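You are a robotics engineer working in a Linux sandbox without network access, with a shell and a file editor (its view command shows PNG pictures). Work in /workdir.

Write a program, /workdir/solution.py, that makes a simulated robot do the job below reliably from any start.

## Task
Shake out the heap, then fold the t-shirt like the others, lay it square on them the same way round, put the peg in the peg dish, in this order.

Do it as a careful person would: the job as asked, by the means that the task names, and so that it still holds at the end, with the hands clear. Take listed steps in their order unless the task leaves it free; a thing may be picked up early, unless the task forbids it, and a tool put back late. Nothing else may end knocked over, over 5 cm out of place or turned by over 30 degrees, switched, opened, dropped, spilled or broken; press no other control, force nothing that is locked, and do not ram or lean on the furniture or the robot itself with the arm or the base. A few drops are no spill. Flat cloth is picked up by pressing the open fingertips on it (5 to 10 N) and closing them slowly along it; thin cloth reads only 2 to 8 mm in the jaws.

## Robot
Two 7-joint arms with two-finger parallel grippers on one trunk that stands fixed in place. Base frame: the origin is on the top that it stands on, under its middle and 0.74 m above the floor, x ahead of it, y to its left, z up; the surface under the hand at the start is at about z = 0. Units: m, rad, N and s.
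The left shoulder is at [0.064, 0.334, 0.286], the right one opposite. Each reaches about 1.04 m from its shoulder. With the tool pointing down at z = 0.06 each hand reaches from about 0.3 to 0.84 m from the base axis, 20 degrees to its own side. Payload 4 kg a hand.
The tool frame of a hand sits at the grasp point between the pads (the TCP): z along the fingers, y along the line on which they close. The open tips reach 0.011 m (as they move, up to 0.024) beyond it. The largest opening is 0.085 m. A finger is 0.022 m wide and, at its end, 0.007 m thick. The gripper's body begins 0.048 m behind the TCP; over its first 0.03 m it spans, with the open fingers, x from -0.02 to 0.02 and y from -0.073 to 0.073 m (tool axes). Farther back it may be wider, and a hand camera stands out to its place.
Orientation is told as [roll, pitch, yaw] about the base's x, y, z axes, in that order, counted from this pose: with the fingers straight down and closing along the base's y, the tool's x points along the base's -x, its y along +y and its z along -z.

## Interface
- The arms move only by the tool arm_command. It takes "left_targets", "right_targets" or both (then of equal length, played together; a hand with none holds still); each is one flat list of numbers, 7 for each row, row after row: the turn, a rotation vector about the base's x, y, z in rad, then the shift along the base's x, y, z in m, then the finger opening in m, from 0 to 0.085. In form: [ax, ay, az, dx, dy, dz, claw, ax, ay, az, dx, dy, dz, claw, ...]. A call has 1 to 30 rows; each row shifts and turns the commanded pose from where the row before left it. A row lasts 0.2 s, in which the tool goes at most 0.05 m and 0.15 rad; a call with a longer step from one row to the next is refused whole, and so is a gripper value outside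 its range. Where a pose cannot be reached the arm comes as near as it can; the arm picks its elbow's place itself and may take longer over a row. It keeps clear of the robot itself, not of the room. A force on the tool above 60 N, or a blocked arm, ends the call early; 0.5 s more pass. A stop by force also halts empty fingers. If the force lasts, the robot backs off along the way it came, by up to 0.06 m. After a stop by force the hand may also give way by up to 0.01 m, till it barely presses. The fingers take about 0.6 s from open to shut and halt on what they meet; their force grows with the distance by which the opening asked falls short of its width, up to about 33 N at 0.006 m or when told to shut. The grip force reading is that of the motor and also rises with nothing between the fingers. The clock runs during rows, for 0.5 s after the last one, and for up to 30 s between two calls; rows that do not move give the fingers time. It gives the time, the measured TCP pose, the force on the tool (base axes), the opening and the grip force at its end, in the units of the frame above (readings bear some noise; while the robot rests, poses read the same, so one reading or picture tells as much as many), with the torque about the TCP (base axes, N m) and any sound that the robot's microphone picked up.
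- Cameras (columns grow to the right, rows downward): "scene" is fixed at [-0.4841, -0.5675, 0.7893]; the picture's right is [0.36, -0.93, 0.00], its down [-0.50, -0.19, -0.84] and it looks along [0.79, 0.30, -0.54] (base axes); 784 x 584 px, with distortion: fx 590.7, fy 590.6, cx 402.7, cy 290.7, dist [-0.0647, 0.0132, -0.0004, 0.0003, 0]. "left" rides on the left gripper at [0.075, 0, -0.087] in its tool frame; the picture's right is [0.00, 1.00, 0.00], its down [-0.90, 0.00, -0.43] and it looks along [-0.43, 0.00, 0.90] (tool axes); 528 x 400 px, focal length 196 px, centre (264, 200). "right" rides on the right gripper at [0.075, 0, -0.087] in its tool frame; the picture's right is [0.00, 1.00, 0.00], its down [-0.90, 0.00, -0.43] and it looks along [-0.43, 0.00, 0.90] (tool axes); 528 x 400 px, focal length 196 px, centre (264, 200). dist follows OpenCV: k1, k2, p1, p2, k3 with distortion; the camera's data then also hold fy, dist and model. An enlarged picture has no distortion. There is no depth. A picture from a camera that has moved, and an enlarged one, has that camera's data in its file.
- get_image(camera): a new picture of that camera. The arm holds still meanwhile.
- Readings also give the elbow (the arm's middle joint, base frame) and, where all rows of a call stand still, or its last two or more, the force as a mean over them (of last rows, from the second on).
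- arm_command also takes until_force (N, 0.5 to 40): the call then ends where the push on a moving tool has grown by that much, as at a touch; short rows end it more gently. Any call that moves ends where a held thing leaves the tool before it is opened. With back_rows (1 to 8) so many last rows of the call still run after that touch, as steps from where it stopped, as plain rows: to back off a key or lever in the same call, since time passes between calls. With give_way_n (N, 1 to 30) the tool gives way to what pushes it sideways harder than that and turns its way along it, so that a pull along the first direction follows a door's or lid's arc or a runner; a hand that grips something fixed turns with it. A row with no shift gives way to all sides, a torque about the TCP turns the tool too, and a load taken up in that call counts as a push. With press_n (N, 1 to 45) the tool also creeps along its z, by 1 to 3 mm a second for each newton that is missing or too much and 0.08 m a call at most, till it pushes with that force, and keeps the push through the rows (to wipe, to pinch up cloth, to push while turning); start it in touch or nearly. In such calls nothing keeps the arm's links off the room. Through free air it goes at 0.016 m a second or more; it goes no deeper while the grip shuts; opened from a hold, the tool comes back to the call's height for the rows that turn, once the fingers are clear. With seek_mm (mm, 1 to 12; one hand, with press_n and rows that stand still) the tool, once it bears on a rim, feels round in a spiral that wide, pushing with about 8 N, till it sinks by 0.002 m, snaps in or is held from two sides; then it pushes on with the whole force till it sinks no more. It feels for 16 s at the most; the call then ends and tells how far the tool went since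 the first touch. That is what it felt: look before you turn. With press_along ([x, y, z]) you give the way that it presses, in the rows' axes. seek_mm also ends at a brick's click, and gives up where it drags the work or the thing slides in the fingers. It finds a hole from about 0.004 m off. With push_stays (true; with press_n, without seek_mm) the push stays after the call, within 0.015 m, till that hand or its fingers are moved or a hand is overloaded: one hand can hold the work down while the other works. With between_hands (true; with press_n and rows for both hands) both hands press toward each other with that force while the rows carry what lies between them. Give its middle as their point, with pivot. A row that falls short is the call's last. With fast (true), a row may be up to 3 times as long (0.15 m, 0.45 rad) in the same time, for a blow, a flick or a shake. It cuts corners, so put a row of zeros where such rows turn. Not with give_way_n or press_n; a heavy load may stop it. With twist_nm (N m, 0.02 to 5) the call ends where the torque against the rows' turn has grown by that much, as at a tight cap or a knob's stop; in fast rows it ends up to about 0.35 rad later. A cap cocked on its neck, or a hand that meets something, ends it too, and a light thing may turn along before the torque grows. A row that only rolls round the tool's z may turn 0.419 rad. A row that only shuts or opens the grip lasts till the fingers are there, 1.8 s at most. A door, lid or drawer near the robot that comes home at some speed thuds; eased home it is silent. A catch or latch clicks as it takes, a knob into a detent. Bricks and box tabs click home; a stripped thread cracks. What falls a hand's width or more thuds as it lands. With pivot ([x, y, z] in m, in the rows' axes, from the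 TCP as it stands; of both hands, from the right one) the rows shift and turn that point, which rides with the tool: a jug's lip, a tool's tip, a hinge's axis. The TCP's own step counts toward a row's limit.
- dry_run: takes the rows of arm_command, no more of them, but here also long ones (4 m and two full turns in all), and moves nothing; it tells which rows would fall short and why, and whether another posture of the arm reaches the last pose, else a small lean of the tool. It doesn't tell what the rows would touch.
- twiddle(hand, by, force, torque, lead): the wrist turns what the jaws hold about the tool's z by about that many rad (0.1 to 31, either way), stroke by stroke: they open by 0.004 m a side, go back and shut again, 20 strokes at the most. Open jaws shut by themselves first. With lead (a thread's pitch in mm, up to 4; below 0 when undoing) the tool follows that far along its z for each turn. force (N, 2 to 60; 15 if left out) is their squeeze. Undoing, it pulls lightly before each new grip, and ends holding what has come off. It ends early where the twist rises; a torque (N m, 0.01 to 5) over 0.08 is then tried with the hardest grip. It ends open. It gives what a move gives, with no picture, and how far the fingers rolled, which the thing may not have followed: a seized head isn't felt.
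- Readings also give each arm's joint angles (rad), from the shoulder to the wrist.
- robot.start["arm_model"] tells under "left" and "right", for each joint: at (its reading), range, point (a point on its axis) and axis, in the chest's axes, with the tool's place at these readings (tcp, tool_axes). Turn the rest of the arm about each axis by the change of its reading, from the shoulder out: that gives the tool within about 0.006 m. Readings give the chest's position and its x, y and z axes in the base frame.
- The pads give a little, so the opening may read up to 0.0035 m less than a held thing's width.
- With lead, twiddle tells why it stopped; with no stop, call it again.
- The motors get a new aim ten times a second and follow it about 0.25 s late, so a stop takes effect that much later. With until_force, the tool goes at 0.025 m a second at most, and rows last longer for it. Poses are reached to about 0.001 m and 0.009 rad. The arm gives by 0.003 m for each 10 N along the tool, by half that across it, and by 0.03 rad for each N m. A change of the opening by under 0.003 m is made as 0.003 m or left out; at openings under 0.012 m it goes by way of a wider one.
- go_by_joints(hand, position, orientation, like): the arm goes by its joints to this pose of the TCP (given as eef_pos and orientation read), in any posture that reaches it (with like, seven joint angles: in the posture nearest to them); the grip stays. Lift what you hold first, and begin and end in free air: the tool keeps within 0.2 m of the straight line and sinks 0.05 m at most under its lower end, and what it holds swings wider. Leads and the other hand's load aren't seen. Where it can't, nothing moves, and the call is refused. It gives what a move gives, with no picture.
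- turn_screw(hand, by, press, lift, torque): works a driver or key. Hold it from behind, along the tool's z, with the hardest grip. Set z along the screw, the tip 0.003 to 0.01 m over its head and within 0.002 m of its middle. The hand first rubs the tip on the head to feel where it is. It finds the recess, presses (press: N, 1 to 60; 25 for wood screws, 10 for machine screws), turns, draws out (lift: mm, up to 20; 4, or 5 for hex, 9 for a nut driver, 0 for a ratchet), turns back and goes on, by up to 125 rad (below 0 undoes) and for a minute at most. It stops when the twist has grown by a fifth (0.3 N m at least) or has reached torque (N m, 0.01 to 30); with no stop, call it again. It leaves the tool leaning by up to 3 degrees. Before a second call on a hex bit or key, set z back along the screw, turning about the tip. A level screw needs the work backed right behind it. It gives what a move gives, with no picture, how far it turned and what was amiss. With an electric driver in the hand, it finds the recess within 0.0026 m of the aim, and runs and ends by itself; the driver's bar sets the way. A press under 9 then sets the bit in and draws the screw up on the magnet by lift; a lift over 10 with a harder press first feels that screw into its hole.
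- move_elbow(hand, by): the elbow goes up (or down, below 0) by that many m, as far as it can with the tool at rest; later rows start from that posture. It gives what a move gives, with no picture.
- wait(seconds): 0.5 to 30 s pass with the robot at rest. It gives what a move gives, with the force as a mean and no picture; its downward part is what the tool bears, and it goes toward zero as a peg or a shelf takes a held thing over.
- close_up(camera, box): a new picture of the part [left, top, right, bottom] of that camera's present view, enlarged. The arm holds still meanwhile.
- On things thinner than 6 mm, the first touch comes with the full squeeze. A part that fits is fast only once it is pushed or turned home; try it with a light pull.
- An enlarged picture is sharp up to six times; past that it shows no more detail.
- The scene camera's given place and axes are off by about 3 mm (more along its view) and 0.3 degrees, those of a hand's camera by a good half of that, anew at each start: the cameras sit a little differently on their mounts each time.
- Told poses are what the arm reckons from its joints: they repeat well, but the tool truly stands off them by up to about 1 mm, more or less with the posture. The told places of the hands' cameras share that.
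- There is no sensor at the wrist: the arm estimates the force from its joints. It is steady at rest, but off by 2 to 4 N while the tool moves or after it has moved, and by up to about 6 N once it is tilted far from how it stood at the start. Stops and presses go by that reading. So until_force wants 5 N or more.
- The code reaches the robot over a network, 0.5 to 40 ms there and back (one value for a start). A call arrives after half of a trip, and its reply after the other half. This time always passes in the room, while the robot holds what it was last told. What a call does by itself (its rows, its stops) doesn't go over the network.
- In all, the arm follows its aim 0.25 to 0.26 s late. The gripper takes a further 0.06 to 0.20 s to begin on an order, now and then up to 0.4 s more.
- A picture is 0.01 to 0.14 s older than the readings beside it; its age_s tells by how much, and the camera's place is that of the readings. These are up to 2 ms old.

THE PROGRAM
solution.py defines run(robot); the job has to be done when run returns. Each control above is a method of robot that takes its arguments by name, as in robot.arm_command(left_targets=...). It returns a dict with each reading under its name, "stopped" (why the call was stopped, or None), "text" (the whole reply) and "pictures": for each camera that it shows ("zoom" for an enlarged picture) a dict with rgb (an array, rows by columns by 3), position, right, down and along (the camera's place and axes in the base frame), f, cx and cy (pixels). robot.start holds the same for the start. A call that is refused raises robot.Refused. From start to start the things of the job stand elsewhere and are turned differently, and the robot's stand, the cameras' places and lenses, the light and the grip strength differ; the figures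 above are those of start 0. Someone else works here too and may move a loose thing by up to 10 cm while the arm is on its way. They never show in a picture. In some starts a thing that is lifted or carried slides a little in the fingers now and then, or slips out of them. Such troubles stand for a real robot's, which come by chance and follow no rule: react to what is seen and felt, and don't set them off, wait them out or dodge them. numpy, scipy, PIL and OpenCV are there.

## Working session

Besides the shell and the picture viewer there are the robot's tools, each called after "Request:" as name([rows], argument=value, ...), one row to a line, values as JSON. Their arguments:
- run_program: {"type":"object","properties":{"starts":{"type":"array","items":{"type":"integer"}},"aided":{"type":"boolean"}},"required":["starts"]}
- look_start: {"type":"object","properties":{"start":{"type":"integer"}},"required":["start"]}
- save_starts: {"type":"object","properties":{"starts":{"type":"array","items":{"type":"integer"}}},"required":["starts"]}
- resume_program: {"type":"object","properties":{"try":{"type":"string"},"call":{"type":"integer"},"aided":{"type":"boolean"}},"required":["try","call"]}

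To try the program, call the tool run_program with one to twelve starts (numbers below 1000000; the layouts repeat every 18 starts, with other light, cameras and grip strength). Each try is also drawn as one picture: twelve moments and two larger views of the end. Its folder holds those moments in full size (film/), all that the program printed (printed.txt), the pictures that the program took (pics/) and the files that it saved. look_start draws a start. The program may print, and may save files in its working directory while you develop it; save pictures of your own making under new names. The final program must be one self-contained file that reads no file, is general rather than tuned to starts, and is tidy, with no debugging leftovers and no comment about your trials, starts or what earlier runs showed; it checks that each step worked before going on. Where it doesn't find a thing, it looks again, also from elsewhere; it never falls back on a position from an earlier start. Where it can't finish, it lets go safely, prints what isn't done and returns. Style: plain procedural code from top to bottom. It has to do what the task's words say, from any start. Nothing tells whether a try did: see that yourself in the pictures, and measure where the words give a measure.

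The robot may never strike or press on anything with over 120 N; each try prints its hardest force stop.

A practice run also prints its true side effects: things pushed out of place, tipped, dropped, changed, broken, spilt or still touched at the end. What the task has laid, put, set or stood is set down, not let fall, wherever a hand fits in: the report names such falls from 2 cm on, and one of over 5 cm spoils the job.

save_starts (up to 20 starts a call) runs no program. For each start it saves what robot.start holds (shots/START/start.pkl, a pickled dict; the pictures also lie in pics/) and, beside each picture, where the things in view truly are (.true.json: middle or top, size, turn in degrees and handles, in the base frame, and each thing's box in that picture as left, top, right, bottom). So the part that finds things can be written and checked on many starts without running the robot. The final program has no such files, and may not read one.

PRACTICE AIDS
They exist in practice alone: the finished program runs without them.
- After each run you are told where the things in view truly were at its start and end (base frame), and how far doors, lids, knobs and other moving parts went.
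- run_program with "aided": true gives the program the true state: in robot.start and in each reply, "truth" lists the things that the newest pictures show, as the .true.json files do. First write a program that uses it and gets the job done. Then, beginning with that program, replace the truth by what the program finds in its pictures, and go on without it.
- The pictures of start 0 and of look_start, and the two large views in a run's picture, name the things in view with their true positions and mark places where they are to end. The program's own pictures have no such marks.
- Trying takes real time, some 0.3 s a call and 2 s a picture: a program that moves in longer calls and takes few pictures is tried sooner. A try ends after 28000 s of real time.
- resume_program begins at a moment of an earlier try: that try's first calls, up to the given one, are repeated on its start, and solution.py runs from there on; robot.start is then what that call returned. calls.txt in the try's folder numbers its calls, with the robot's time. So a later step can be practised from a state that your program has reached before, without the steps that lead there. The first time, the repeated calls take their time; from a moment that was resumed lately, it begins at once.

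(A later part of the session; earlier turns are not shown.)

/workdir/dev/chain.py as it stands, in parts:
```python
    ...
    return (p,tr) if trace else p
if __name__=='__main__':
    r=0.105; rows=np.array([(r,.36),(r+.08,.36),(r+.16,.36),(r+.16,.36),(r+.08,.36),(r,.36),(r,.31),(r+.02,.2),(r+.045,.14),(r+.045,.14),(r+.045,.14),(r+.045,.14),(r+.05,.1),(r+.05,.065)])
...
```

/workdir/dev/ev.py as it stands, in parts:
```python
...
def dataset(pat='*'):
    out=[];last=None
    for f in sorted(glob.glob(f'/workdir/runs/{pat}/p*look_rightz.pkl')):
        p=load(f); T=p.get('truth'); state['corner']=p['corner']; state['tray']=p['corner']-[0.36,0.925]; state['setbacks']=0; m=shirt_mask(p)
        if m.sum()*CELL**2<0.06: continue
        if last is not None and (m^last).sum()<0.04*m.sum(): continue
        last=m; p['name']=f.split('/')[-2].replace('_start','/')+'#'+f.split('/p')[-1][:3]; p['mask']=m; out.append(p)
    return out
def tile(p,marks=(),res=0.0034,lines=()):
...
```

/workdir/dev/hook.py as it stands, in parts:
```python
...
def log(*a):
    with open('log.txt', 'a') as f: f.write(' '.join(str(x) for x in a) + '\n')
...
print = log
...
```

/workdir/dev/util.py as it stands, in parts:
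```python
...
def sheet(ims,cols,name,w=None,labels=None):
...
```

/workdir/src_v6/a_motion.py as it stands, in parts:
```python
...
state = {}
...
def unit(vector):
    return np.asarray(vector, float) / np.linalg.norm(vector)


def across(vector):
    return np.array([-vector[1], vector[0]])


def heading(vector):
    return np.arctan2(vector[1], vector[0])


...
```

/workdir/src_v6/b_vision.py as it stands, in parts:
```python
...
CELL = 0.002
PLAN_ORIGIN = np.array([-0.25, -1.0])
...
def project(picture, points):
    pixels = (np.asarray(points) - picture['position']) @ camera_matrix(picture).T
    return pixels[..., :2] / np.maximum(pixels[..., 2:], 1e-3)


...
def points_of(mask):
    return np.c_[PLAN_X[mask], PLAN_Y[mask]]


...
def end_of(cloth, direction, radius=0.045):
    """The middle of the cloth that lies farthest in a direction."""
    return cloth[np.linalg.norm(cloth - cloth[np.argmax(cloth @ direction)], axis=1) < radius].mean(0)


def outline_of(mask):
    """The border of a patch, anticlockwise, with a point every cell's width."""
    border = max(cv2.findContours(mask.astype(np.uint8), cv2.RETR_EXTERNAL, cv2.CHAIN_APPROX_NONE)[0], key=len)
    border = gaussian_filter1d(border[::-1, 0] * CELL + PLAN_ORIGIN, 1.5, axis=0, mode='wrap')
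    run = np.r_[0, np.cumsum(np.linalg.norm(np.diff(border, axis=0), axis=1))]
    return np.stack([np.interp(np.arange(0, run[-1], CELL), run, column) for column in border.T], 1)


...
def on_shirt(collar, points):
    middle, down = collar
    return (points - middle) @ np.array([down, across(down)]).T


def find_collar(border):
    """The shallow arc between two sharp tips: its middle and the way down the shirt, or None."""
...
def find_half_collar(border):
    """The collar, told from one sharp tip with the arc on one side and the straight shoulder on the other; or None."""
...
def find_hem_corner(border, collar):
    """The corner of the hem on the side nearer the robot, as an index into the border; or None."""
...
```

```bash
cd /workdir && cat src/f_job.py dev/hook.py dev/main2.py
```

```text
# ---------------------------------------------------------------- the job

FLAW, PEG_GRIP = 0.035, 0.028


def look():
    """A picture of the shirt on the table and the shirt's patch in its plan."""
    picture = overview()
    cloth = points_of(shirt_mask(picture))
    if len(cloth) < 1000:
        take_off_pile()
        raise Setback('the shirt was not on the table')
    picture = enlarge('right', picture, cloth)
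    if state['reply']['t'] > DEV.get('until', 9999): raise Stop('NOT SQ TIME')
    return picture, shirt_mask(picture)


def advance():
    """Look at the shirt and do the next thing that it needs. Once it is folded, returns its axis, length and logo."""
    picture, mask = look()
    border, cloth = outline_of(mask), points_of(mask)
    collar = (find_collar(border) or find_half_collar(border)) if state['setbacks'] < 3 else None
    log('SEE area', round(len(cloth) * CELL ** 2, 3), 'collar', collar)
    if collar and collar[1][1] < -0.35:
        logo = find_logo(picture, 0.022, mask)
        axis, length, flaw = folded_shape(border, collar)
        log('SEE logo', logo is not None and on_shirt(axis, logo), 'shape', axis, length, flaw)
        if flaw < 0.08:
            log('SEE band', [edges_at(axis, border, a * length) for a in (0.12, 0.3, 0.5, 0.7, 0.88)], on_shirt(axis, collar[0]))
        if logo is not None and flaw < FLAW and abs(length - FOLDED_LENGTH) < FLAW:
            return axis, length, on_shirt(axis, logo)
        if logo is not None and flaw < FLAW and abs(length - SHIRT_LENGTH) < FLAW:
            return fold_in_half(axis, length, border)
        corner = find_hem_corner(border, collar)
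        if corner is not None:
            near = cloth[np.linalg.norm(cloth - border[corner], axis=1) < 0.06]
            tip = end_of(near, unit(collar[1] - across(collar[1])), 0.035)
            if on_shirt(collar, border)[:, 1].min() > -0.2:
                return lay_open(along_shoulder(border, collar, -1, 0.06), tip, FOLD_SPAN)
            shoulder, hem = along_shoulder(border, collar, -1, 0.093), square_hem(border, collar, corner)
            log('SEE corner', on_shirt(collar, border[corner]), 'shoulder', shoulder, 'hem', hem, 'neck', neckline_depth(picture, collar, -1))
            if hem is None:
                return lay_open(along_shoulder(border, collar, -1, 0.175), tip, 0.595, BODY_HALF - FOLDED_HALF - 0.015)
            if logo is not None or neckline_depth(picture, collar, -1) > 0.003:
                return fold_sides(shoulder, hem)
            return lay_open(shoulder, hem, FOLD_SPAN)
    if collar and len(cloth) * CELL ** 2 > 0.17:
        return hang_again('left', min((along_shoulder(border, collar, side, 0.16) for side in (1, -1)), key=lambda spot: spot[0]))
    corners = [spot for spot in loose_corners(border, cloth) if not on_tray(*spot, 0.05)]
    if len(cloth) * CELL ** 2 < 0.06 or not corners:
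        take_heap()
        return draw_out('right', 0.58)
    spot = corners[state['setbacks'] % len(corners)]
    return hang_again('left' if spot[1] > work_middle() + 0.2 else 'right', spot)


def put_down():
    """Lay whatever the hands still hold on the table and open them."""
    holding = [hand for hand in HANDS if holds(hand) and state[hand][2] > 0.11]
    try:
        if len(holding) == 2 and state['left'][1] > state['right'][1] + 0.4:
            span = np.linalg.norm(state['left'][:2] - state['right'][:2])
            y = work_middle() + min(span / 2, 0.28)
            play(carry(span, [(0.3, y, 0.45), (0.5, y, 0.05)], 0.35))
        elif holding:
            hand, free = holding[-1], OTHER[holding[-1]]
            points = [to(z=0.45, lean=None), to([0.33, work_middle()], z=0.55), to([0.48, work_middle()], z=0.04, firm=STEADY)]
            if len(holding) == 2:
                let_go(free)
            move(**{hand: points, free: [rising(free), parked(free), parked(free)]})
    finally:
        let_go(*HANDS)


def view_tray(ahead=0.0):
    """Look down on the tray, or on what stands ahead of it, with the right hand's camera."""
    wall, edge = state['corner']
    view = to([wall - 0.62 + ahead, edge - 1.08, 0.42], yaw=np.pi, lean=(0.1, 0), grip=OPEN, firm=AIMED)
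    move(left=[rising('left'), parked('left')], right=[rising('right'), view], speed=0.7)
    return photograph('right')


def square_on_pile(pile, pile_length, length, logo):
    """Draw the shirt to its place if it has landed a little off; tells whether it lies square on the pile."""
    front = (pile_length - length) / 2
    for attempt in range(3):
        picture = view_tray()
        mask = stack_mask(picture, PILE_TOP + 0.01)
        seen = find_logo(picture, PILE_TOP + 0.022, mask)
        enlarge('right', picture, points_of(mask))
        if seen is None:
            return False
        off = on_shirt(pile, seen) - logo - [front, 0]
        down, sideways = on_shirt(pile, outline_of(mask)).T
        beyond = max(np.abs(sideways).max() - FOLDED_HALF, down.max() - pile_length, -down.min())
        log('SEE placed', off, 'extent', np.array([down.min(), down.max() - pile_length, sideways.min(), sideways.max()]))
        if np.abs(off).max() < 0.02:
            return beyond < 0.025
        if np.abs(off).max() > 0.08:
            return False
        if abs(off[0]) > abs(off[1]):
            spot = off + [front + (length - 0.015 if off[0] < 0 else 0.04), 0]
        else:
            spot = off + [pile_length / 2, (0.02 - FOLDED_HALF) * np.sign(off[1])]
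        log('SEE drag', spot, -off)
        drag_on_pile(on_table(pile, spot), on_table(pile, -off) - pile[0])
    return False


def take_off_pile():
    """Bring a shirt that lies badly on the pile back to the table."""
    cloth = points_of(stack_mask(view_tray(), PILE_TOP))
    if len(cloth) < 1000:
        raise Setback('the pile is not in sight')
    pinch({'right': (cloth.mean(0), 2.2)}, 0.07, PILE_TOP)
    move(right=[to(z=0.3), to(cloth.mean(0) + [0.1, 0], z=0.65)], speed=0.3)
    put_down()


def stack_shirt():
    """One step toward the folded shirt on the pile; tells whether it is there."""
    if not advance():
        return False
    pile, pile_length = find_pile(view_tray())
    log('PILE', pile, pile_length)
    folded = advance()
    if not folded:
        return False
    lift_folded(folded[0])
    lay_on_pile(pile, (pile_length - folded[1]) / 2)
    if square_on_pile(pile, pile_length, *folded[1:]):
        return True
    log('NOT SQUARE')
    take_off_pile()


def put_peg_away():
    """Take the peg across its width and set it down along the middle of the dish; tells whether it lies there."""
    peg, dish = find_peg_and_dish(view_tray(0.26))
    if peg is None or dish is None:
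        raise Setback('the peg or its dish is not in sight')
    if lies_in(peg, dish):
        return True
    yaw = jaw_yaw('right', peg[0], across(peg[1]))
    for attempt in range(4):
        move(right=[to(peg[0], z=0.12, yaw=yaw, grip=0.05, firm=AIMED)])
        aimed, (peg, _) = peg[0], find_peg_and_dish(photograph('right'))
        if peg is None:
            raise Setback('the peg is not in sight')
        yaw = jaw_yaw('right', peg[0], across(peg[1]), yaw)
        if np.linalg.norm(peg[0] - aimed) < 0.02:
            break
    paths = route(right=[to(peg[0], z=0.07, yaw=yaw, firm=FIXED), to(z=PEG_GRIP, firm=FIXED)], speed=[0.3, 0.15])
    play(extend(paths, np.zeros((5, 3)), [0.05, 0.02, 0, 0, 0]))
    yaw = jaw_yaw('right', dish[0], across(dish[1]))
    move(right=[to(z=0.12, firm=AIMED), to(dish[0], yaw=yaw, firm=AIMED)], speed=0.3)
    log('SEE peg', peg, 'dish', dish, state['reply']['right_grip_width'])
    if state['reply']['right_grip_width'] < 0.007:
        raise Setback('the peg is not in the jaws')
    dish = find_peg_and_dish(photograph('right'))[1] or dish
    paths = route(right=[to(dish[0], z=0.07, firm=FIXED), to(z=PEG_GRIP + 0.005, firm=FIXED)], speed=[0.3, 0.1])
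    play(extend(paths, np.outer([0, 0, 0, 0, 0.03, 0.05], [0, 0, 1]), [0, 0.03, 0.03, 0.03, 0.03, 0.03]))


def survey():
    """Find the corner of the room, from which the shelf and the walls are reckoned, and the pile on its tray."""
    corner = find_room_corner(state['robot'].start['pictures']['left'])
    yaw = np.pi / 2 + 0.4 * (state['setbacks'] % 3)
    move(left=[to([0.36, 0.0, 0.36], yaw=yaw, firm=AIMED)], right=[to([0.36, -0.5, 0.36], yaw=2.2, firm=STEADY)], speed=0.7)
    if corner is None:
        corner = find_room_corner(photograph('left'))
    if corner is None:
        raise Setback('the corner of the room is not in sight')
    state['corner'] = corner
    return find_pile(view_tray(0.08 * (state['setbacks'] % 3)))


def keep_at(step, tries):
    """Repeat a step till it reports success, letting go after each setback."""
    state['setbacks'] = 0
    for attempt in range(tries):
        try:
            if state['setbacks']:
                put_down()
            if step():
                return True
            state['setbacks'] = 0
        except (Setback, state['robot'].Refused) as trouble:
            print('SETBACK', trouble)
            state['setbacks'] += 1
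    return False


def begin(robot):
    state.update(robot=robot, corner=np.array([0.63, 0.42]))
    for hand in HANDS:
        state[hand] = np.array([0, 0, 0, 0, 0, 1.0, OPEN])
    take_reading(robot.start)
    return keep_at(survey, 4)
# ---- development harness
import time, pickle, os, re, sys, traceback
np.set_printoptions(precision=3, suppress=True, linewidth=220)
DEV = dict(n=0, t0=time.time(), cpu=time.process_time())
START = int(re.findall(r'start(\d+)', os.getcwd())[0]) if re.findall(r'start(\d+)', os.getcwd()) else -1
def log(*a):
    with open('log.txt', 'a') as f: f.write(' '.join(str(x) for x in a) + '\n')
def where():
    return '>'.join(f.name for f in traceback.extract_stack() if (f.name in globals() or f.name == 'call') and f.name not in ('where', 'run', 'main', 'play', 'move'))
class Spy:
    def __init__(self, robot): self.robot = robot; self.start = robot.start; self.Refused = robot.Refused
    def __getattr__(self, name):
        def call(**kw):
            cpu = time.process_time() - DEV['cpu']
            r = getattr(self.robot, name)(**kw); DEV['n'] += 1; n = DEV['n']
            head = f"#{n} [{time.time()-DEV['t0']:.0f}s t={r.get('t', 0):.1f} cpu={cpu:.2f}] {name} {where()[:-5]}"
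            T = next((t for t in r.get('truth') or [] if isinstance(t, dict) and 'lies_open' in t), None)
            if name in ('get_image', 'close_up'):
                log(head, *(['\n     T', {k: v for k, v in T.items() if k not in ('box', 'name', 'corners')}] if T else []))
                p = r['pictures']['zoom' if name == 'close_up' else kw['camera']]
                pickle.dump(dict(p, truth=T, corner=state['corner'], poses={h: state[h].copy() for h in HANDS}), open(f"p{n:03d}_{('x>x>'+where()).split('>')[-3]}_{kw['camera']}{'z' if name == 'close_up' else ''}.pkl", 'wb'))
            elif 'left_eef_pos' in r:
                hs = [h for h in HANDS if h + '_targets' in kw or kw.get('hand') == h]
                rows = len(kw.get(hs[0] + '_targets', [])) // 7 if hs else 0
                log(head, f"rows={rows} stop={r['stopped']}", *[f"\n     {h[0]} {np.array(r[h+'_eef_pos'])} o={Rotation.from_euler('xyz', r[h+'_orientation']).apply([0,0,-1])[:2].round(2)} F={r[h+'_wrist_force']} w={r[h+'_grip_width']} f={r[h+'_finger_force']} q={np.round(r[h+'_joint angles'], 2)}" for h in hs])
                for k, v in r.items():
                    if k not in ('stopped', 'text', 't', 'truth', 'pictures') and not k.startswith(('left_', 'right_', 'chest')) and 'allow a turn' not in k: log('     !!', k, v)
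            pickle.dump({k: v for k, v in state.items() if k not in ('robot', 'reply')}, open(f's{n:03d}.st', 'wb'))
            DEV['cpu'] = time.process_time()
            if name == 'arm_command' and DEV.get('snap') and re.search(DEV['snap'], where()):
                DEV['n'] += 1; p = self.robot.get_image(camera='scene')['pictures']['scene']
                cv2.imwrite(f"q{n:03d}_{where().split('>')[-2]}.jpg", p['rgb'][..., ::-1])
                pickle.dump({k: v for k, v in state.items() if k not in ('robot', 'reply')}, open(f's{n+1:03d}.st', 'wb'))
            return r
        return call
def restore(robot, folder, n):
    state.update(pickle.load(open(f'/workdir/runs/{folder}/s{n:03d}.st', 'rb')), robot=robot); DEV['n'] = n
    r = robot.start if 'left_joint angles' in robot.start else robot.wait(seconds=0.5)
    take_reading(r)
print = log
def take_reading(reply, inner=take_reading):
    inner(reply)
    pickle.dump({k: v for k, v in state.items() if k not in ('robot', 'reply')}, open(f"s{DEV['n']:03d}.st", 'wb'))
class Stop(Exception): pass
def run(robot):
    try: main(Spy(robot))
    except Exception: log('EXC', traceback.format_exc())
class Stop(Exception): pass
def main(robot):
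    DEV['until'] = 270
    DEV['snap'] = 'fold_sides$|fold_sides>call|lay_on_pile>call|lift_folded>call'
    begin(robot)
    try:
        if keep_at(stack_shirt, 25): log('STACKED')
    except Stop as e:
        log(str(e))
        if 'TIME' in str(e): return
    if keep_at(put_peg_away, 5): log('PEG DONE')
```

```bash
cd /workdir && cat dev/new.py dev/m4.sh dev/m3.sh && cat dev/ev.py dev/big.py dev/e7.py && python dev/e7.py '029*' >/dev/null 2>&1; ls runs | tail -15; nproc
```

```text
def lift_folded(axis):
    facing = heading(-axis[1])
    spots = {hand: (on_table(axis, [GRIP_DOWN, side * GRIP_SPAN / 2]), facing + CARRY_YAW[hand])
             for hand, side in zip(HANDS, (-1, 1))}
    take_posture('right', to(spots['right'][0], z=0.25, yaw=spots['right'][1]), LIKE)
    pinch(spots, 0.055, 0.002, leans={'left': (0.06, -0.3), 'right': (0, 0)})
    x, y = on_table(axis, [GRIP_DOWN, 0])
    stations = [(x, y - 0.04, 0.16, facing), (x - 0.01, y - 0.12, 0.3, 1.2), (0.42, y - 0.2, 0.38, 0.6)]
    play(abreast(stations, 0.3, [(0.3, -0.2), (0.1, 0)]))
    check_holds(*HANDS)
def lay_on_pile(pile, front):
    facing = heading(-pile[1])
    rear = pile[0][0] - np.interp(pile[0][1], [-0.65, -0.57], [0.0, 0.1])
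    rear = min(rear, 0.26)
    def stations(places):
        return [(*on_table(pile, [down, 0]), z, facing) for down, z in places]
    leans = [(-0.3, -0.9), (0, -0.1)]
    play(abreast([(0.36, pile[0][1] + 0.14, 0.38, 0)] + stations([(rear - 0.18, 0.38), (rear, 0.38)]), 0.3, leans))
    check_holds(*HANDS)
    places = [(rear - 0.16, 0.38), (rear - 0.16, 0.38), (rear, 0.38), (rear - 0.01, 0.31), (rear - 0.06, 0.22), (rear - 0.1, 0.15)]
    play(abreast(stations(places), [0.4, 1, 0.4, 1, 1, 1], [state[hand][3:5] for hand in HANDS], (0.5, 1, 2)))
    play(abreast(stations([(front + GRIP_DOWN, PILE_TOP + 0.042)]), 0.15, [(0.07, -0.45), (0, 0)]))
    sweep_off(left=-across(pile[1]), right=across(pile[1]))
import os
LIKE=eval(os.environ['LIKE']); ELBOW_ASIDE['right']=float(os.environ.get('ASIDE',0))
for n in $1; do python dev/m4.py $n $2; echo == $n; grep -A20 EXC /tmp/mock/log.txt; grep -E "KNOT|BAD|!! ok|^#.*arm_command" /tmp/mock/log.txt | sed "s/'err': 0.0, //g; s/\[[0-9]*s t=.*arm_command//; s/stop=None//; s/[{}':]//g" | awk '/!!/{printf "%s",$0; next}{printf "\n%s",$0}' | sed 's/  */ /g' | grep -E "${3:-.}" | grep -v -E "begin|overview" | cut -c1-190; done
for n in $1; do python dev/m3.py $n $2; echo == $n; grep -A20 EXC /tmp/mock/log.txt; grep -E "KNOT|BAD|!! ok|^#.*arm_command" /tmp/mock/log.txt | sed "s/'err': 0.0, //g; s/\[[0-9]*s t=.*arm_command//; s/stop=None//; s/[{}':]//g" | awk '/!!/{printf "%s",$0; next}{printf "\n%s",$0}' | sed 's/  */ /g' | grep -E "${3:-.}" | cut -c1-170; done
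import sys; sys.path.insert(0,'/workdir/dev'); from util import *
exec(''.join(open('/workdir/src/'+f).read() for f in ('a_motion.py','b_vision.py','c_unfold.py','d_fold.py','f_job.py')))
np.set_printoptions(precision=3,suppress=True,linewidth=200)
def dataset(pat='*'):
    out=[];last=None
    for f in sorted(glob.glob(f'/workdir/runs/{pat}/p*look_rightz.pkl')):
        p=load(f); T=p.get('truth'); state['corner']=p['corner']; state['tray']=p['corner']-[0.36,0.925]; state['setbacks']=0; m=shirt_mask(p)
        if m.sum()*CELL**2<0.06: continue
        if last is not None and (m^last).sum()<0.04*m.sum(): continue
        last=m; p['name']=f.split('/')[-2].replace('_start','/')+'#'+f.split('/p')[-1][:3]; p['mask']=m; out.append(p)
    return out
def tile(p,marks=(),res=0.0034,lines=()):
    w,e=p['corner']; x=(w-0.66,w); y=(e-1.02,e)
    im=top(p,0.005,x,y,res,grid=False)[:int(0.66/res),:int(1.016/res)].copy(); T=p.get('truth')
    q=lambda c:(int((y[1]-c[1])/res),int((x[1]-c[0])/res))
    if T:
        for k,c in zip('HHSSN',list(T['own_corners'])+[T['neck']]): cv2.putText(im,k,(q(c)[0]-3,q(c)[1]+3),0,0.35,(255,60,255))
    for c,col in marks: cv2.circle(im,q(c),3,col,-1)
    for l,col in lines: cv2.polylines(im,[np.array([q(c) for c in l])],False,col)
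    cv2.putText(im,p['name'],(2,im.shape[0]-5),0,0.45,(255,255,0)); return im
exec(open('/workdir/dev/ev.py').read())
# big.py res cols run start#n ...
res,cols=float(sys.argv[1]),int(sys.argv[2]); ims=[]
for a in sys.argv[4:]:
    s,n=a.split('#'); f=glob.glob(f'/workdir/runs/{sys.argv[3]}_start{s}/p{int(n):03d}*')[0]
    p=load(f); state['corner']=p['corner']; state['tray']=p['corner']-[0.36,0.925]; m=shirt_mask(p); b=outline_of(m); c=find_collar(b) or find_half_collar(b)
    q=points_of(m); lo,hi=q.min(0)-0.02,q.max(0)+0.02
    im=top(p,0.005,(lo[0],hi[0]),(lo[1],hi[1]),res,grid=False); im=np.clip((im.astype(float)-np.median(top(p,0.005,*[(v-0.05,v+0.05) for v in q.mean(0)],0.002,False),axis=(0,1)))*2.2+[70,100,140],0,255).astype('u1')
    cv2.putText(im,a,(2,12),0,0.45,(255,0,0)); T=p.get('truth'); px=lambda x:(int((hi[1]-x[1])/res),int((hi[0]-x[0])/res))
    if T:
        for k,x in zip('HHSSN',list(T['own_corners'])+[T['neck']]): cv2.putText(im,k,(px(x)[0]-3,px(x)[1]+3),0,0.35,(255,60,255))
    ims.append(im)
    if c:
        cv2.line(im,px(c[0]),px(c[0]+0.06*c[1]),(0,255,0)); ax,L,fl=folded_shape(b,c)
        if fl<0.08: print(a,f'L={L:.3f} flaw={fl:.3f} off={on_shirt(ax,c[0])[1]:.3f}',' '.join('%.0f/%.0f'%tuple(1000*edges_at(ax,b,a*L)) for a in (0.12,0.3,0.5,0.7,0.88)),'top',T and T['top_z'])
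sheet(ims,cols,'/workdir/v/a.png')
exec(open('/workdir/dev/ev.py').read())
log=lambda *a:None
def rec(name):
    def f(*a): R.append((name,a))
    return f
for name in 'fold_in_half lay_open fold_sides take_heap draw_out hang_again'.split(): globals()[name]=rec(name)
ims=[]
for p in dataset(sys.argv[1]):
    state['corner']=p['corner']; state['tray']=p['corner']-[0.36,0.925]; look=lambda:(p,p['mask']); R=[]; r=advance()
    name,a=R[0] if R else ('folded',())
    if name=='hang_again': name=a[0]
    if name=='lay_open': name+=' +' if len(a)>3 else ''
    im=tile(p,[(x,(255,0,0)) for x in a if isinstance(x,np.ndarray) and x.shape==(2,)],0.0062); cv2.putText(im,name,(2,10),0,0.4,(0,255,0)); ims.append(im)
sheet(ims,10,'/workdir/v/a.png')
027_start70
027_start71
028_start23
029_start72
029_start73
029_start74
029_start77
029_start78
029_start79
029_start81
029_start82
029_start85
029_start86
029_start88
029_start89
2
```

View /workdir/v/a.png

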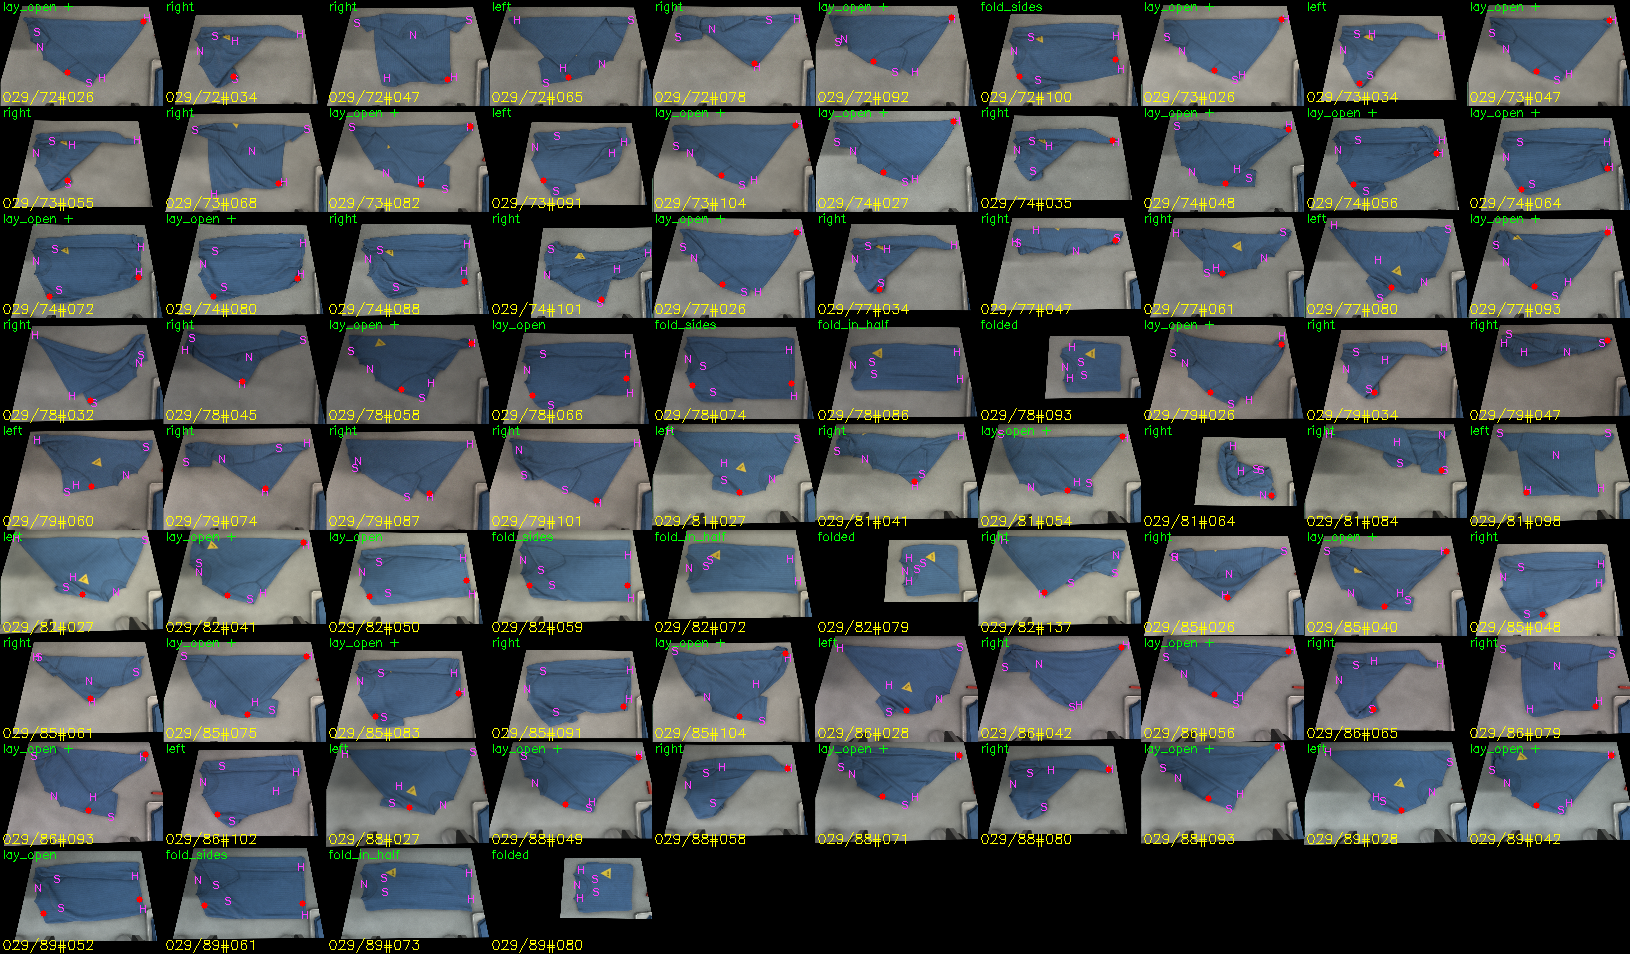

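```bash
cd /workdir && python dev/big.py 0.0021 4 029 72#26 73#26 74#27 77#26 79#26 86#56 88#49 88#71 78#58 82#41 89#42 72#92 74#48 85#40 85#75 86#93 73#82 81#54 77#93 73#104
```

```text
(no output)
```

View /workdir/v/a.png

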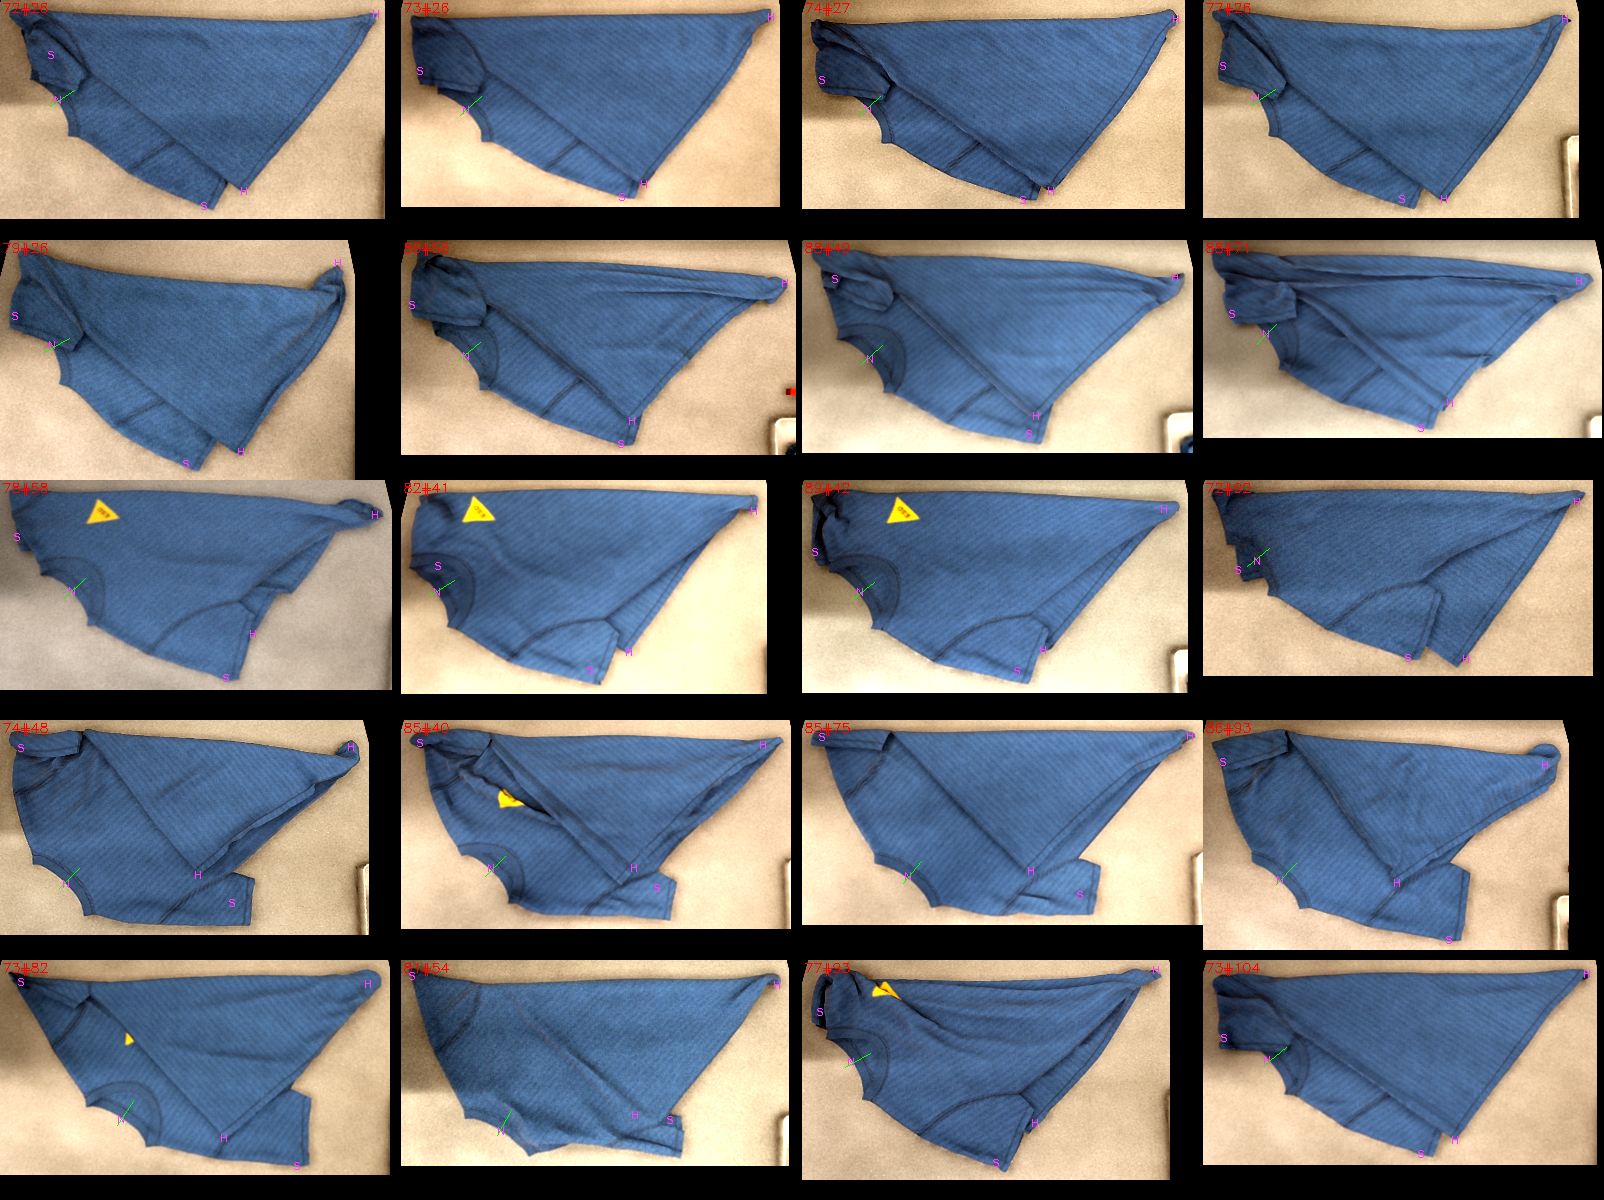

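```bash
cd /workdir && python dev/big.py 0.002 4 029 74#56 74#64 74#72 74#80 74#88 85#48 85#83 85#91 86#102 73#91 72#100 78#66 78#74 82#50 82#59 89#52 89#61 72#47 73#68 86#79
```

```text
74#64 L=0.664 flaw=0.061 off=0.052 -190/202 -197/193 -181/183 -168/167 -146/147 top 0.036
74#72 L=0.664 flaw=0.069 off=0.069 -200/212 -205/201 -192/193 -187/180 -171/162 top 0.046
74#80 L=0.661 flaw=0.072 off=0.060 -191/200 -186/196 -192/186 -193/172 -173/153 top 0.036
72#100 L=0.655 flaw=0.072 off=0.059 -210/207 -211/202 -177/194 -177/180 -169/163 top 0.034
78#66 L=0.660 flaw=0.073 off=0.044 -198/198 -204/194 -175/186 -158/172 -172/158 top 0.031
78#74 L=0.675 flaw=0.065 off=0.057 -196/205 -204/198 -183/188 -188/187 -190/191 top 0.027
82#50 L=0.671 flaw=0.038 off=0.025 -175/168 -176/175 -171/176 -165/168 -165/157 top 0.038
82#59 L=0.679 flaw=0.053 off=0.044 -175/188 -188/187 -192/186 -191/186 -184/193 top 0.026
89#52 L=0.661 flaw=0.042 off=0.029 -178/173 -177/180 -181/182 -178/175 -170/170 top 0.036
89#61 L=0.678 flaw=0.053 off=0.032 -181/189 -193/191 -192/190 -189/189 -190/193 top 0.032
```

View /workdir/v/a.png

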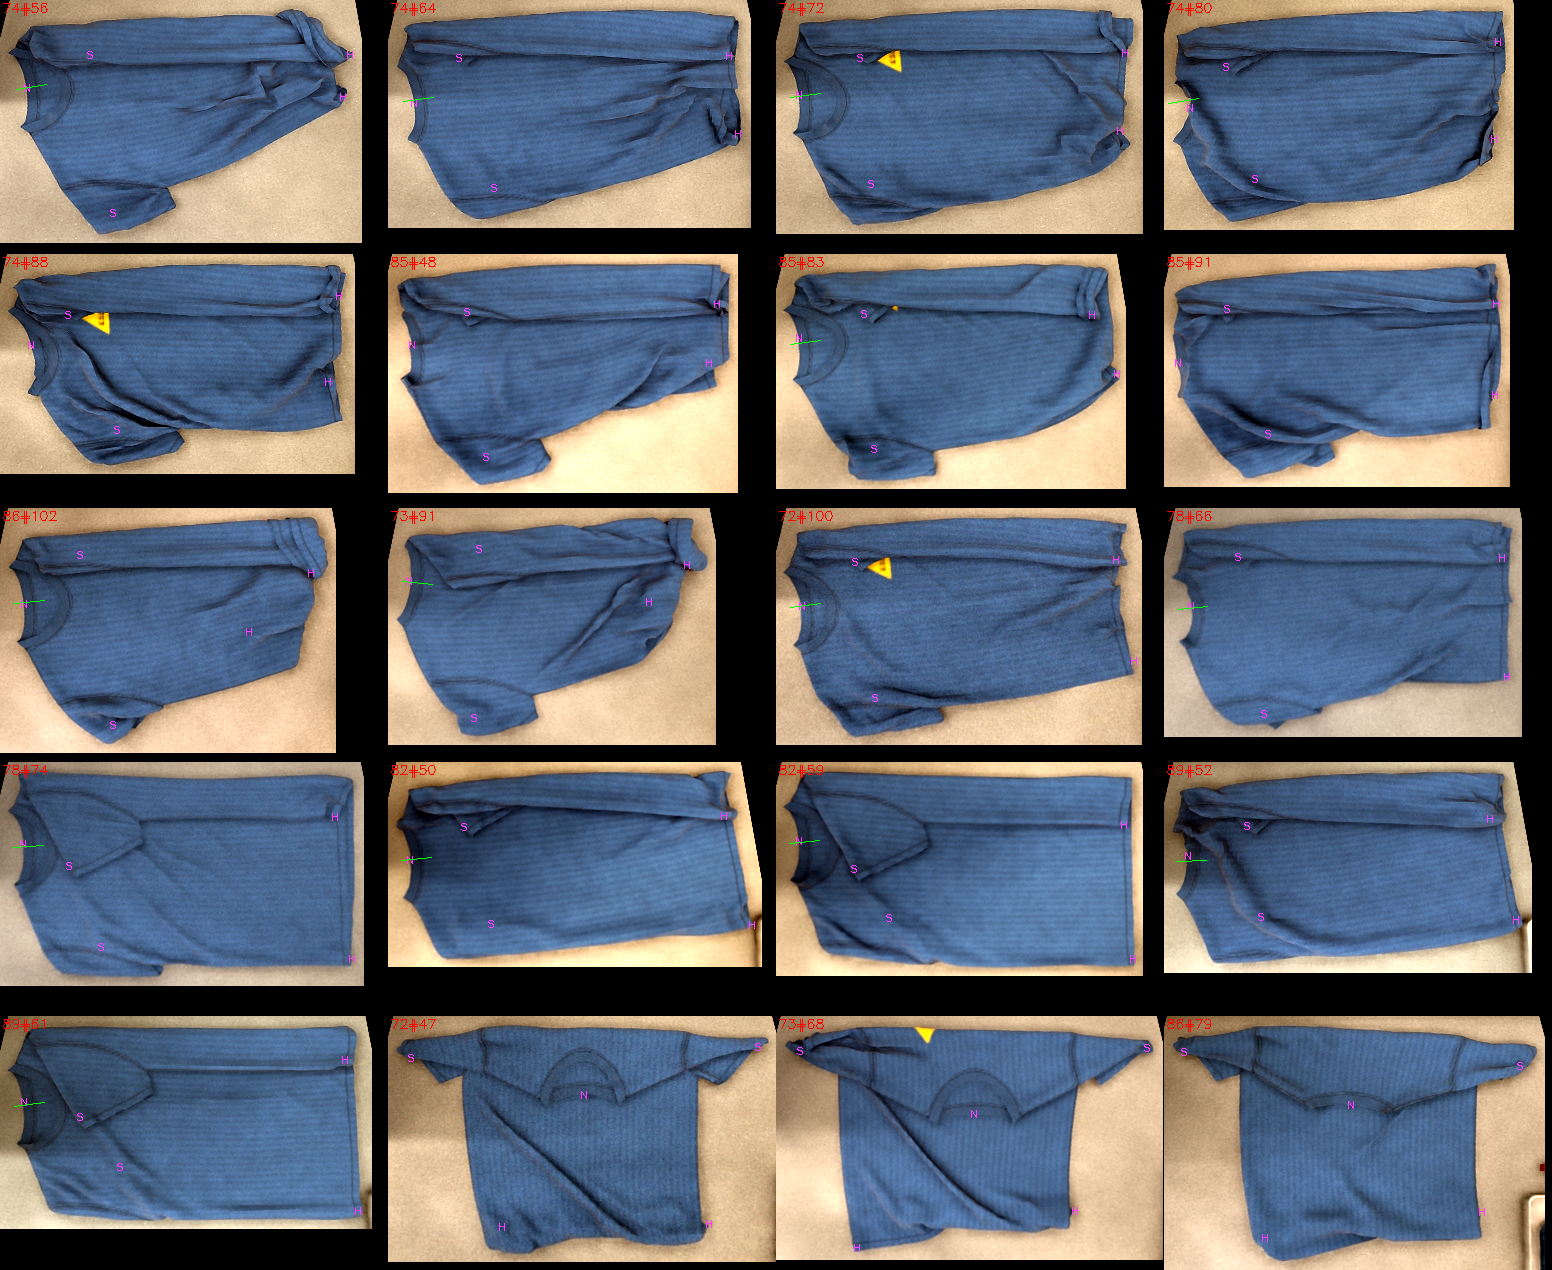

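```bash
cd /workdir && cat > dev/f1.py <<'EOF'
exec(open('/workdir/dev/ev.py').read())
def seam_depth(picture, points, normals):
    """How much darker than their surroundings lines of points on the cloth are, all along."""
    blue = cv2.GaussianBlur(picture['rgb'][..., 2].astype(np.float32), (0, 0), 0.8)
    levels = []
    for offset in (-0.007, 0, 0.007):
        pixels = project(picture, np.dstack([points + offset * normals, 0 * points[..., 0] + 0.008])).astype(np.float32)
        levels.append(np.log(cv2.remap(blue, pixels[..., 0], pixels[..., 1], cv2.INTER_LINEAR) + 1))
    return (levels[0] + levels[2]) / 2 - levels[1]
def flap(picture, mask, tip, shoulder):
    fold = heading(shoulder - tip)
    best = (-1,)
    inner = cv2.erode(mask.astype(np.uint8), np.ones((9, 9), np.uint8))
    for angle in fold + np.radians(np.arange(30, 70, 1.5)):
        way = np.array([np.cos(angle), np.sin(angle)])
        reach = np.arange(0.34, 0.52, 0.002)
        pts = tip + reach[:, None, None] * way - np.linspace(0.03, 0.25, 45)[:, None] * across(way)
        d = seam_depth(picture, pts, way)
        cells = ((pts - PLAN_ORIGIN) / CELL).round().astype(int)
        d = d * inner[cells[..., 1], cells[..., 0]]
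        d = maximum_filter1d(gaussian_filter1d(d, 1.5, axis=1), 3, axis=0)
        s = np.percentile(d, 25, axis=1); k = s.argmax()
        if s[k] > best[0]: best = (s[k], tip + reach[k] * way, pts[k], reach[k], np.degrees(angle - fold))
    return best
if __name__ == '__main__':
    import time
    out = []
    for p in dataset(sys.argv[1]):
        state['corner']=p['corner']; state['tray']=p['corner']-[0.36,0.925]
        m=p['mask']; b=outline_of(m); cloth=points_of(m); c=find_collar(b) or find_half_collar(b)
        if not c or c[1][1] > -0.35 or c[1][0] < 0.35: continue
        k=find_hem_corner(b,c)
        if k is None: continue
        sh=end_of(cloth, unit([1,1])); t0=time.time(); f=flap(p,m,b[k],sh)
        print(p['name'], 'score %.3f reach %.3f ang %.0f'%(f[0],f[3],f[4]), 'corner', on_shirt(c,f[1]), 'down', c[1], '%.2f'%(time.time()-t0))
        im=tile(p,[(f[1],(255,0,0)),(sh,(0,255,0))],0.0045,[(f[2][[0,-1]]+0.01*unit(f[1]-b[k]),(255,255,0))]); cv2.putText(im,'%.3f'%f[0],(2,12),0,0.45,(0,255,0)); out.append((f[0],im))
    sheet([im for _,im in sorted(out,key=lambda e:e[0])],7,'/workdir/v/a.png')
EOF
python dev/f1.py '0[12]*'
```

```text
010/20#024 score 0.040 reach 0.464 ang 52 corner [ 0.203 -0.423] down [ 0.606 -0.796] 0.03
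010/20#064 score 0.092 reach 0.450 ang 51 corner [ 0.203 -0.414] down [ 0.578 -0.816] 0.03
010/23#024 score 0.032 reach 0.368 ang 57 corner [ 0.321 -0.419] down [ 0.595 -0.804] 0.03
010/25#024 score 0.091 reach 0.472 ang 51 corner [ 0.18  -0.374] down [ 0.656 -0.755] 0.03
010/27#024 score 0.105 reach 0.436 ang 46 corner [ 0.132 -0.231] down [ 0.859 -0.511] 0.03
010/27#037 score 0.093 reach 0.394 ang 69 corner [ 0.157 -0.419] down [ 0.855 -0.518] 0.03
026/36#024 score 0.077 reach 0.464 ang 52 corner [ 0.208 -0.387] down [ 0.563 -0.826] 0.03
026/36#045 score 0.021 reach 0.388 ang 56 corner [ 0.227 -0.415] down [ 0.653 -0.758] 0.03
026/36#066 score 0.015 reach 0.404 ang 49 corner [ 0.207 -0.312] down [ 0.678 -0.735] 0.03
026/36#087 score 0.008 reach 0.444 ang 39 corner [ 0.19  -0.221] down [ 0.655 -0.756] 0.03
026/38#024 score 0.080 reach 0.428 ang 54 corner [ 0.168 -0.411] down [ 0.736 -0.677] 0.03
026/38#058 score 0.011 reach 0.348 ang 52 corner [ 0.219 -0.288] down [ 0.865 -0.501] 0.03
026/38#079 score 0.196 reach 0.444 ang 47 corner [ 0.139 -0.199] down [ 0.786 -0.619] 0.03
026/40#024 score 0.063 reach 0.430 ang 54 corner [ 0.221 -0.41 ] down [ 0.675 -0.738] 0.03
026/43#024 score 0.091 reach 0.442 ang 54 corner [ 0.184 -0.366] down [ 0.689 -0.725] 0.03
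026/43#052 score 0.018 reach 0.418 ang 54 corner [ 0.22  -0.345] down [ 0.645 -0.764] 0.03
026/44#037 score 0.092 reach 0.442 ang 46 corner [ 0.106 -0.267] down [ 0.857 -0.515] 0.03
026/44#077 score 0.080 reach 0.428 ang 54 corner [ 0.163 -0.354] down [ 0.732 -0.682] 0.03
026/47#024 score 0.104 reach 0.450 ang 49 corner [ 0.194 -0.335] down [ 0.589 -0.808] 0.03
026/47#045 score 0.076 reach 0.430 ang 51 corner [ 0.219 -0.335] down [ 0.639 -0.77 ] 0.03
026/47#090 score 0.074 reach 0.430 ang 48 corner [ 0.214 -0.309] down [ 0.59  -0.808] 0.03
026/48#076 score 0.079 reach 0.426 ang 48 corner [ 0.163 -0.236] down [ 0.795 -0.607] 0.03
026/49#037 score 0.073 reach 0.396 ang 58 corner [ 0.159 -0.301] down [ 0.819 -0.574] 0.03
027/54#026 score 0.094 reach 0.454 ang 53 corner [ 0.212 -0.384] down [ 0.634 -0.774] 0.03
027/54#047 score 0.081 reach 0.440 ang 44 corner [ 0.159 -0.218] down [ 0.793 -0.61 ] 0.03
027/54#094 score 0.042 reach 0.352 ang 51 corner [ 0.217 -0.237] down [ 0.807 -0.59 ] 0.03
027/56#027 score 0.092 reach 0.444 ang 53 corner [ 0.202 -0.361] down [ 0.626 -0.78 ] 0.03
027/56#048 score 0.096 reach 0.450 ang 53 corner [ 0.231 -0.356] down [ 0.535 -0.845] 0.03
027/56#069 score 0.099 reach 0.446 ang 51 corner [ 0.223 -0.32 ] down [ 0.57  -0.822] 0.03
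027/56#090 score 0.096 reach 0.452 ang 50 corner [ 0.186 -0.287] down [ 0.639 -0.769] 0.03
027/56#111 score 0.102 reach 0.418 ang 48 corner [ 0.215 -0.269] down [ 0.708 -0.706] 0.03
027/57#092 score 0.066 reach 0.428 ang 56 corner [ 0.199 -0.408] down [ 0.682 -0.732] 0.03
027/59#027 score 0.096 reach 0.466 ang 52 corner [ 0.153 -0.399] down [ 0.7   -0.715] 0.03
027/60#026 score 0.152 reach 0.428 ang 65 corner [ 0.224 -0.29 ] down [ 0.689 -0.725] 0.03
027/62#066 score 0.088 reach 0.448 ang 44 corner [ 0.133 -0.168] down [ 0.801 -0.599] 0.03
027/63#056 score 0.009 reach 0.368 ang 60 corner [ 0.347 -0.393] down [ 0.509 -0.861] 0.03
027/64#069 score 0.078 reach 0.422 ang 48 corner [ 0.167 -0.29 ] down [ 0.74  -0.672] 0.03
027/69#039 score 0.084 reach 0.354 ang 68 corner [ 0.231 -0.369] down [ 0.834 -0.552] 0.03
027/70#041 score 0.084 reach 0.460 ang 42 corner [ 0.148 -0.175] down [ 0.815 -0.58 ] 0.03
027/71#070 score 0.022 reach 0.450 ang 51 corner [ 0.225 -0.322] down [ 0.557 -0.831] 0.03
029/72#026 score 0.083 reach 0.472 ang 50 corner [ 0.22 -0.35] down [ 0.556 -0.831] 0.03
029/72#092 score 0.013 reach 0.344 ang 52 corner [ 0.311 -0.407] down [ 0.629 -0.778] 0.03
029/73#026 score 0.085 reach 0.454 ang 51 corner [ 0.181 -0.361] down [ 0.675 -0.738] 0.03
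029/73#047 score 0.076 reach 0.444 ang 51 corner [ 0.22  -0.361] down [ 0.625 -0.78 ] 0.03
029/73#082 score 0.106 reach 0.468 ang 42 corner [ 0.109 -0.174] down [ 0.828 -0.56 ] 0.03
029/73#104 score 0.074 reach 0.450 ang 53 corner [ 0.21  -0.396] down [ 0.637 -0.771] 0.03
029/74#027 score 0.090 reach 0.462 ang 51 corner [ 0.181 -0.372] down [ 0.672 -0.741] 0.03
029/74#048 score 0.100 reach 0.418 ang 42 corner [ 0.22  -0.206] down [ 0.704 -0.71 ] 0.03
029/77#026 score 0.091 reach 0.468 ang 53 corner [ 0.218 -0.363] down [ 0.536 -0.844] 0.03
029/77#093 score 0.009 reach 0.444 ang 45 corner [ 0.24  -0.286] down [ 0.506 -0.862] 0.03
029/78#058 score 0.009 reach 0.400 ang 43 corner [ 0.208 -0.311] down [ 0.68  -0.733] 0.03
029/79#026 score 0.094 reach 0.450 ang 51 corner [ 0.208 -0.3  ] down [ 0.476 -0.88 ] 0.03
029/81#054 score 0.067 reach 0.400 ang 48 corner [ 0.191 -0.262] down [ 0.858 -0.513] 0.03
029/82#041 score 0.007 reach 0.516 ang 48 corner [ 0.193 -0.345] down [ 0.542 -0.841] 0.03
029/85#040 score 0.090 reach 0.460 ang 43 corner [ 0.182 -0.224] down [ 0.71  -0.704] 0.03
029/85#075 score 0.109 reach 0.454 ang 43 corner [ 0.172 -0.223] down [ 0.787 -0.618] 0.03
029/85#104 score 0.027 reach 0.392 ang 54 corner [ 0.207 -0.216] down [ 0.75  -0.661] 0.03
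029/86#056 score 0.075 reach 0.434 ang 51 corner [ 0.203 -0.371] down [ 0.637 -0.771] 0.03
029/86#093 score 0.071 reach 0.438 ang 37 corner [ 0.179 -0.162] down [ 0.717 -0.697] 0.03
029/88#049 score 0.077 reach 0.430 ang 48 corner [ 0.199 -0.333] down [ 0.664 -0.748] 0.03
029/88#071 score 0.088 reach 0.392 ang 54 corner [ 0.197 -0.441] down [ 0.719 -0.695] 0.03
029/88#093 score 0.085 reach 0.386 ang 55 corner [ 0.257 -0.385] down [ 0.662 -0.749] 0.03
029/89#042 score 0.008 reach 0.342 ang 56 corner [ 0.34  -0.361] down [ 0.603 -0.798] 0.03
```

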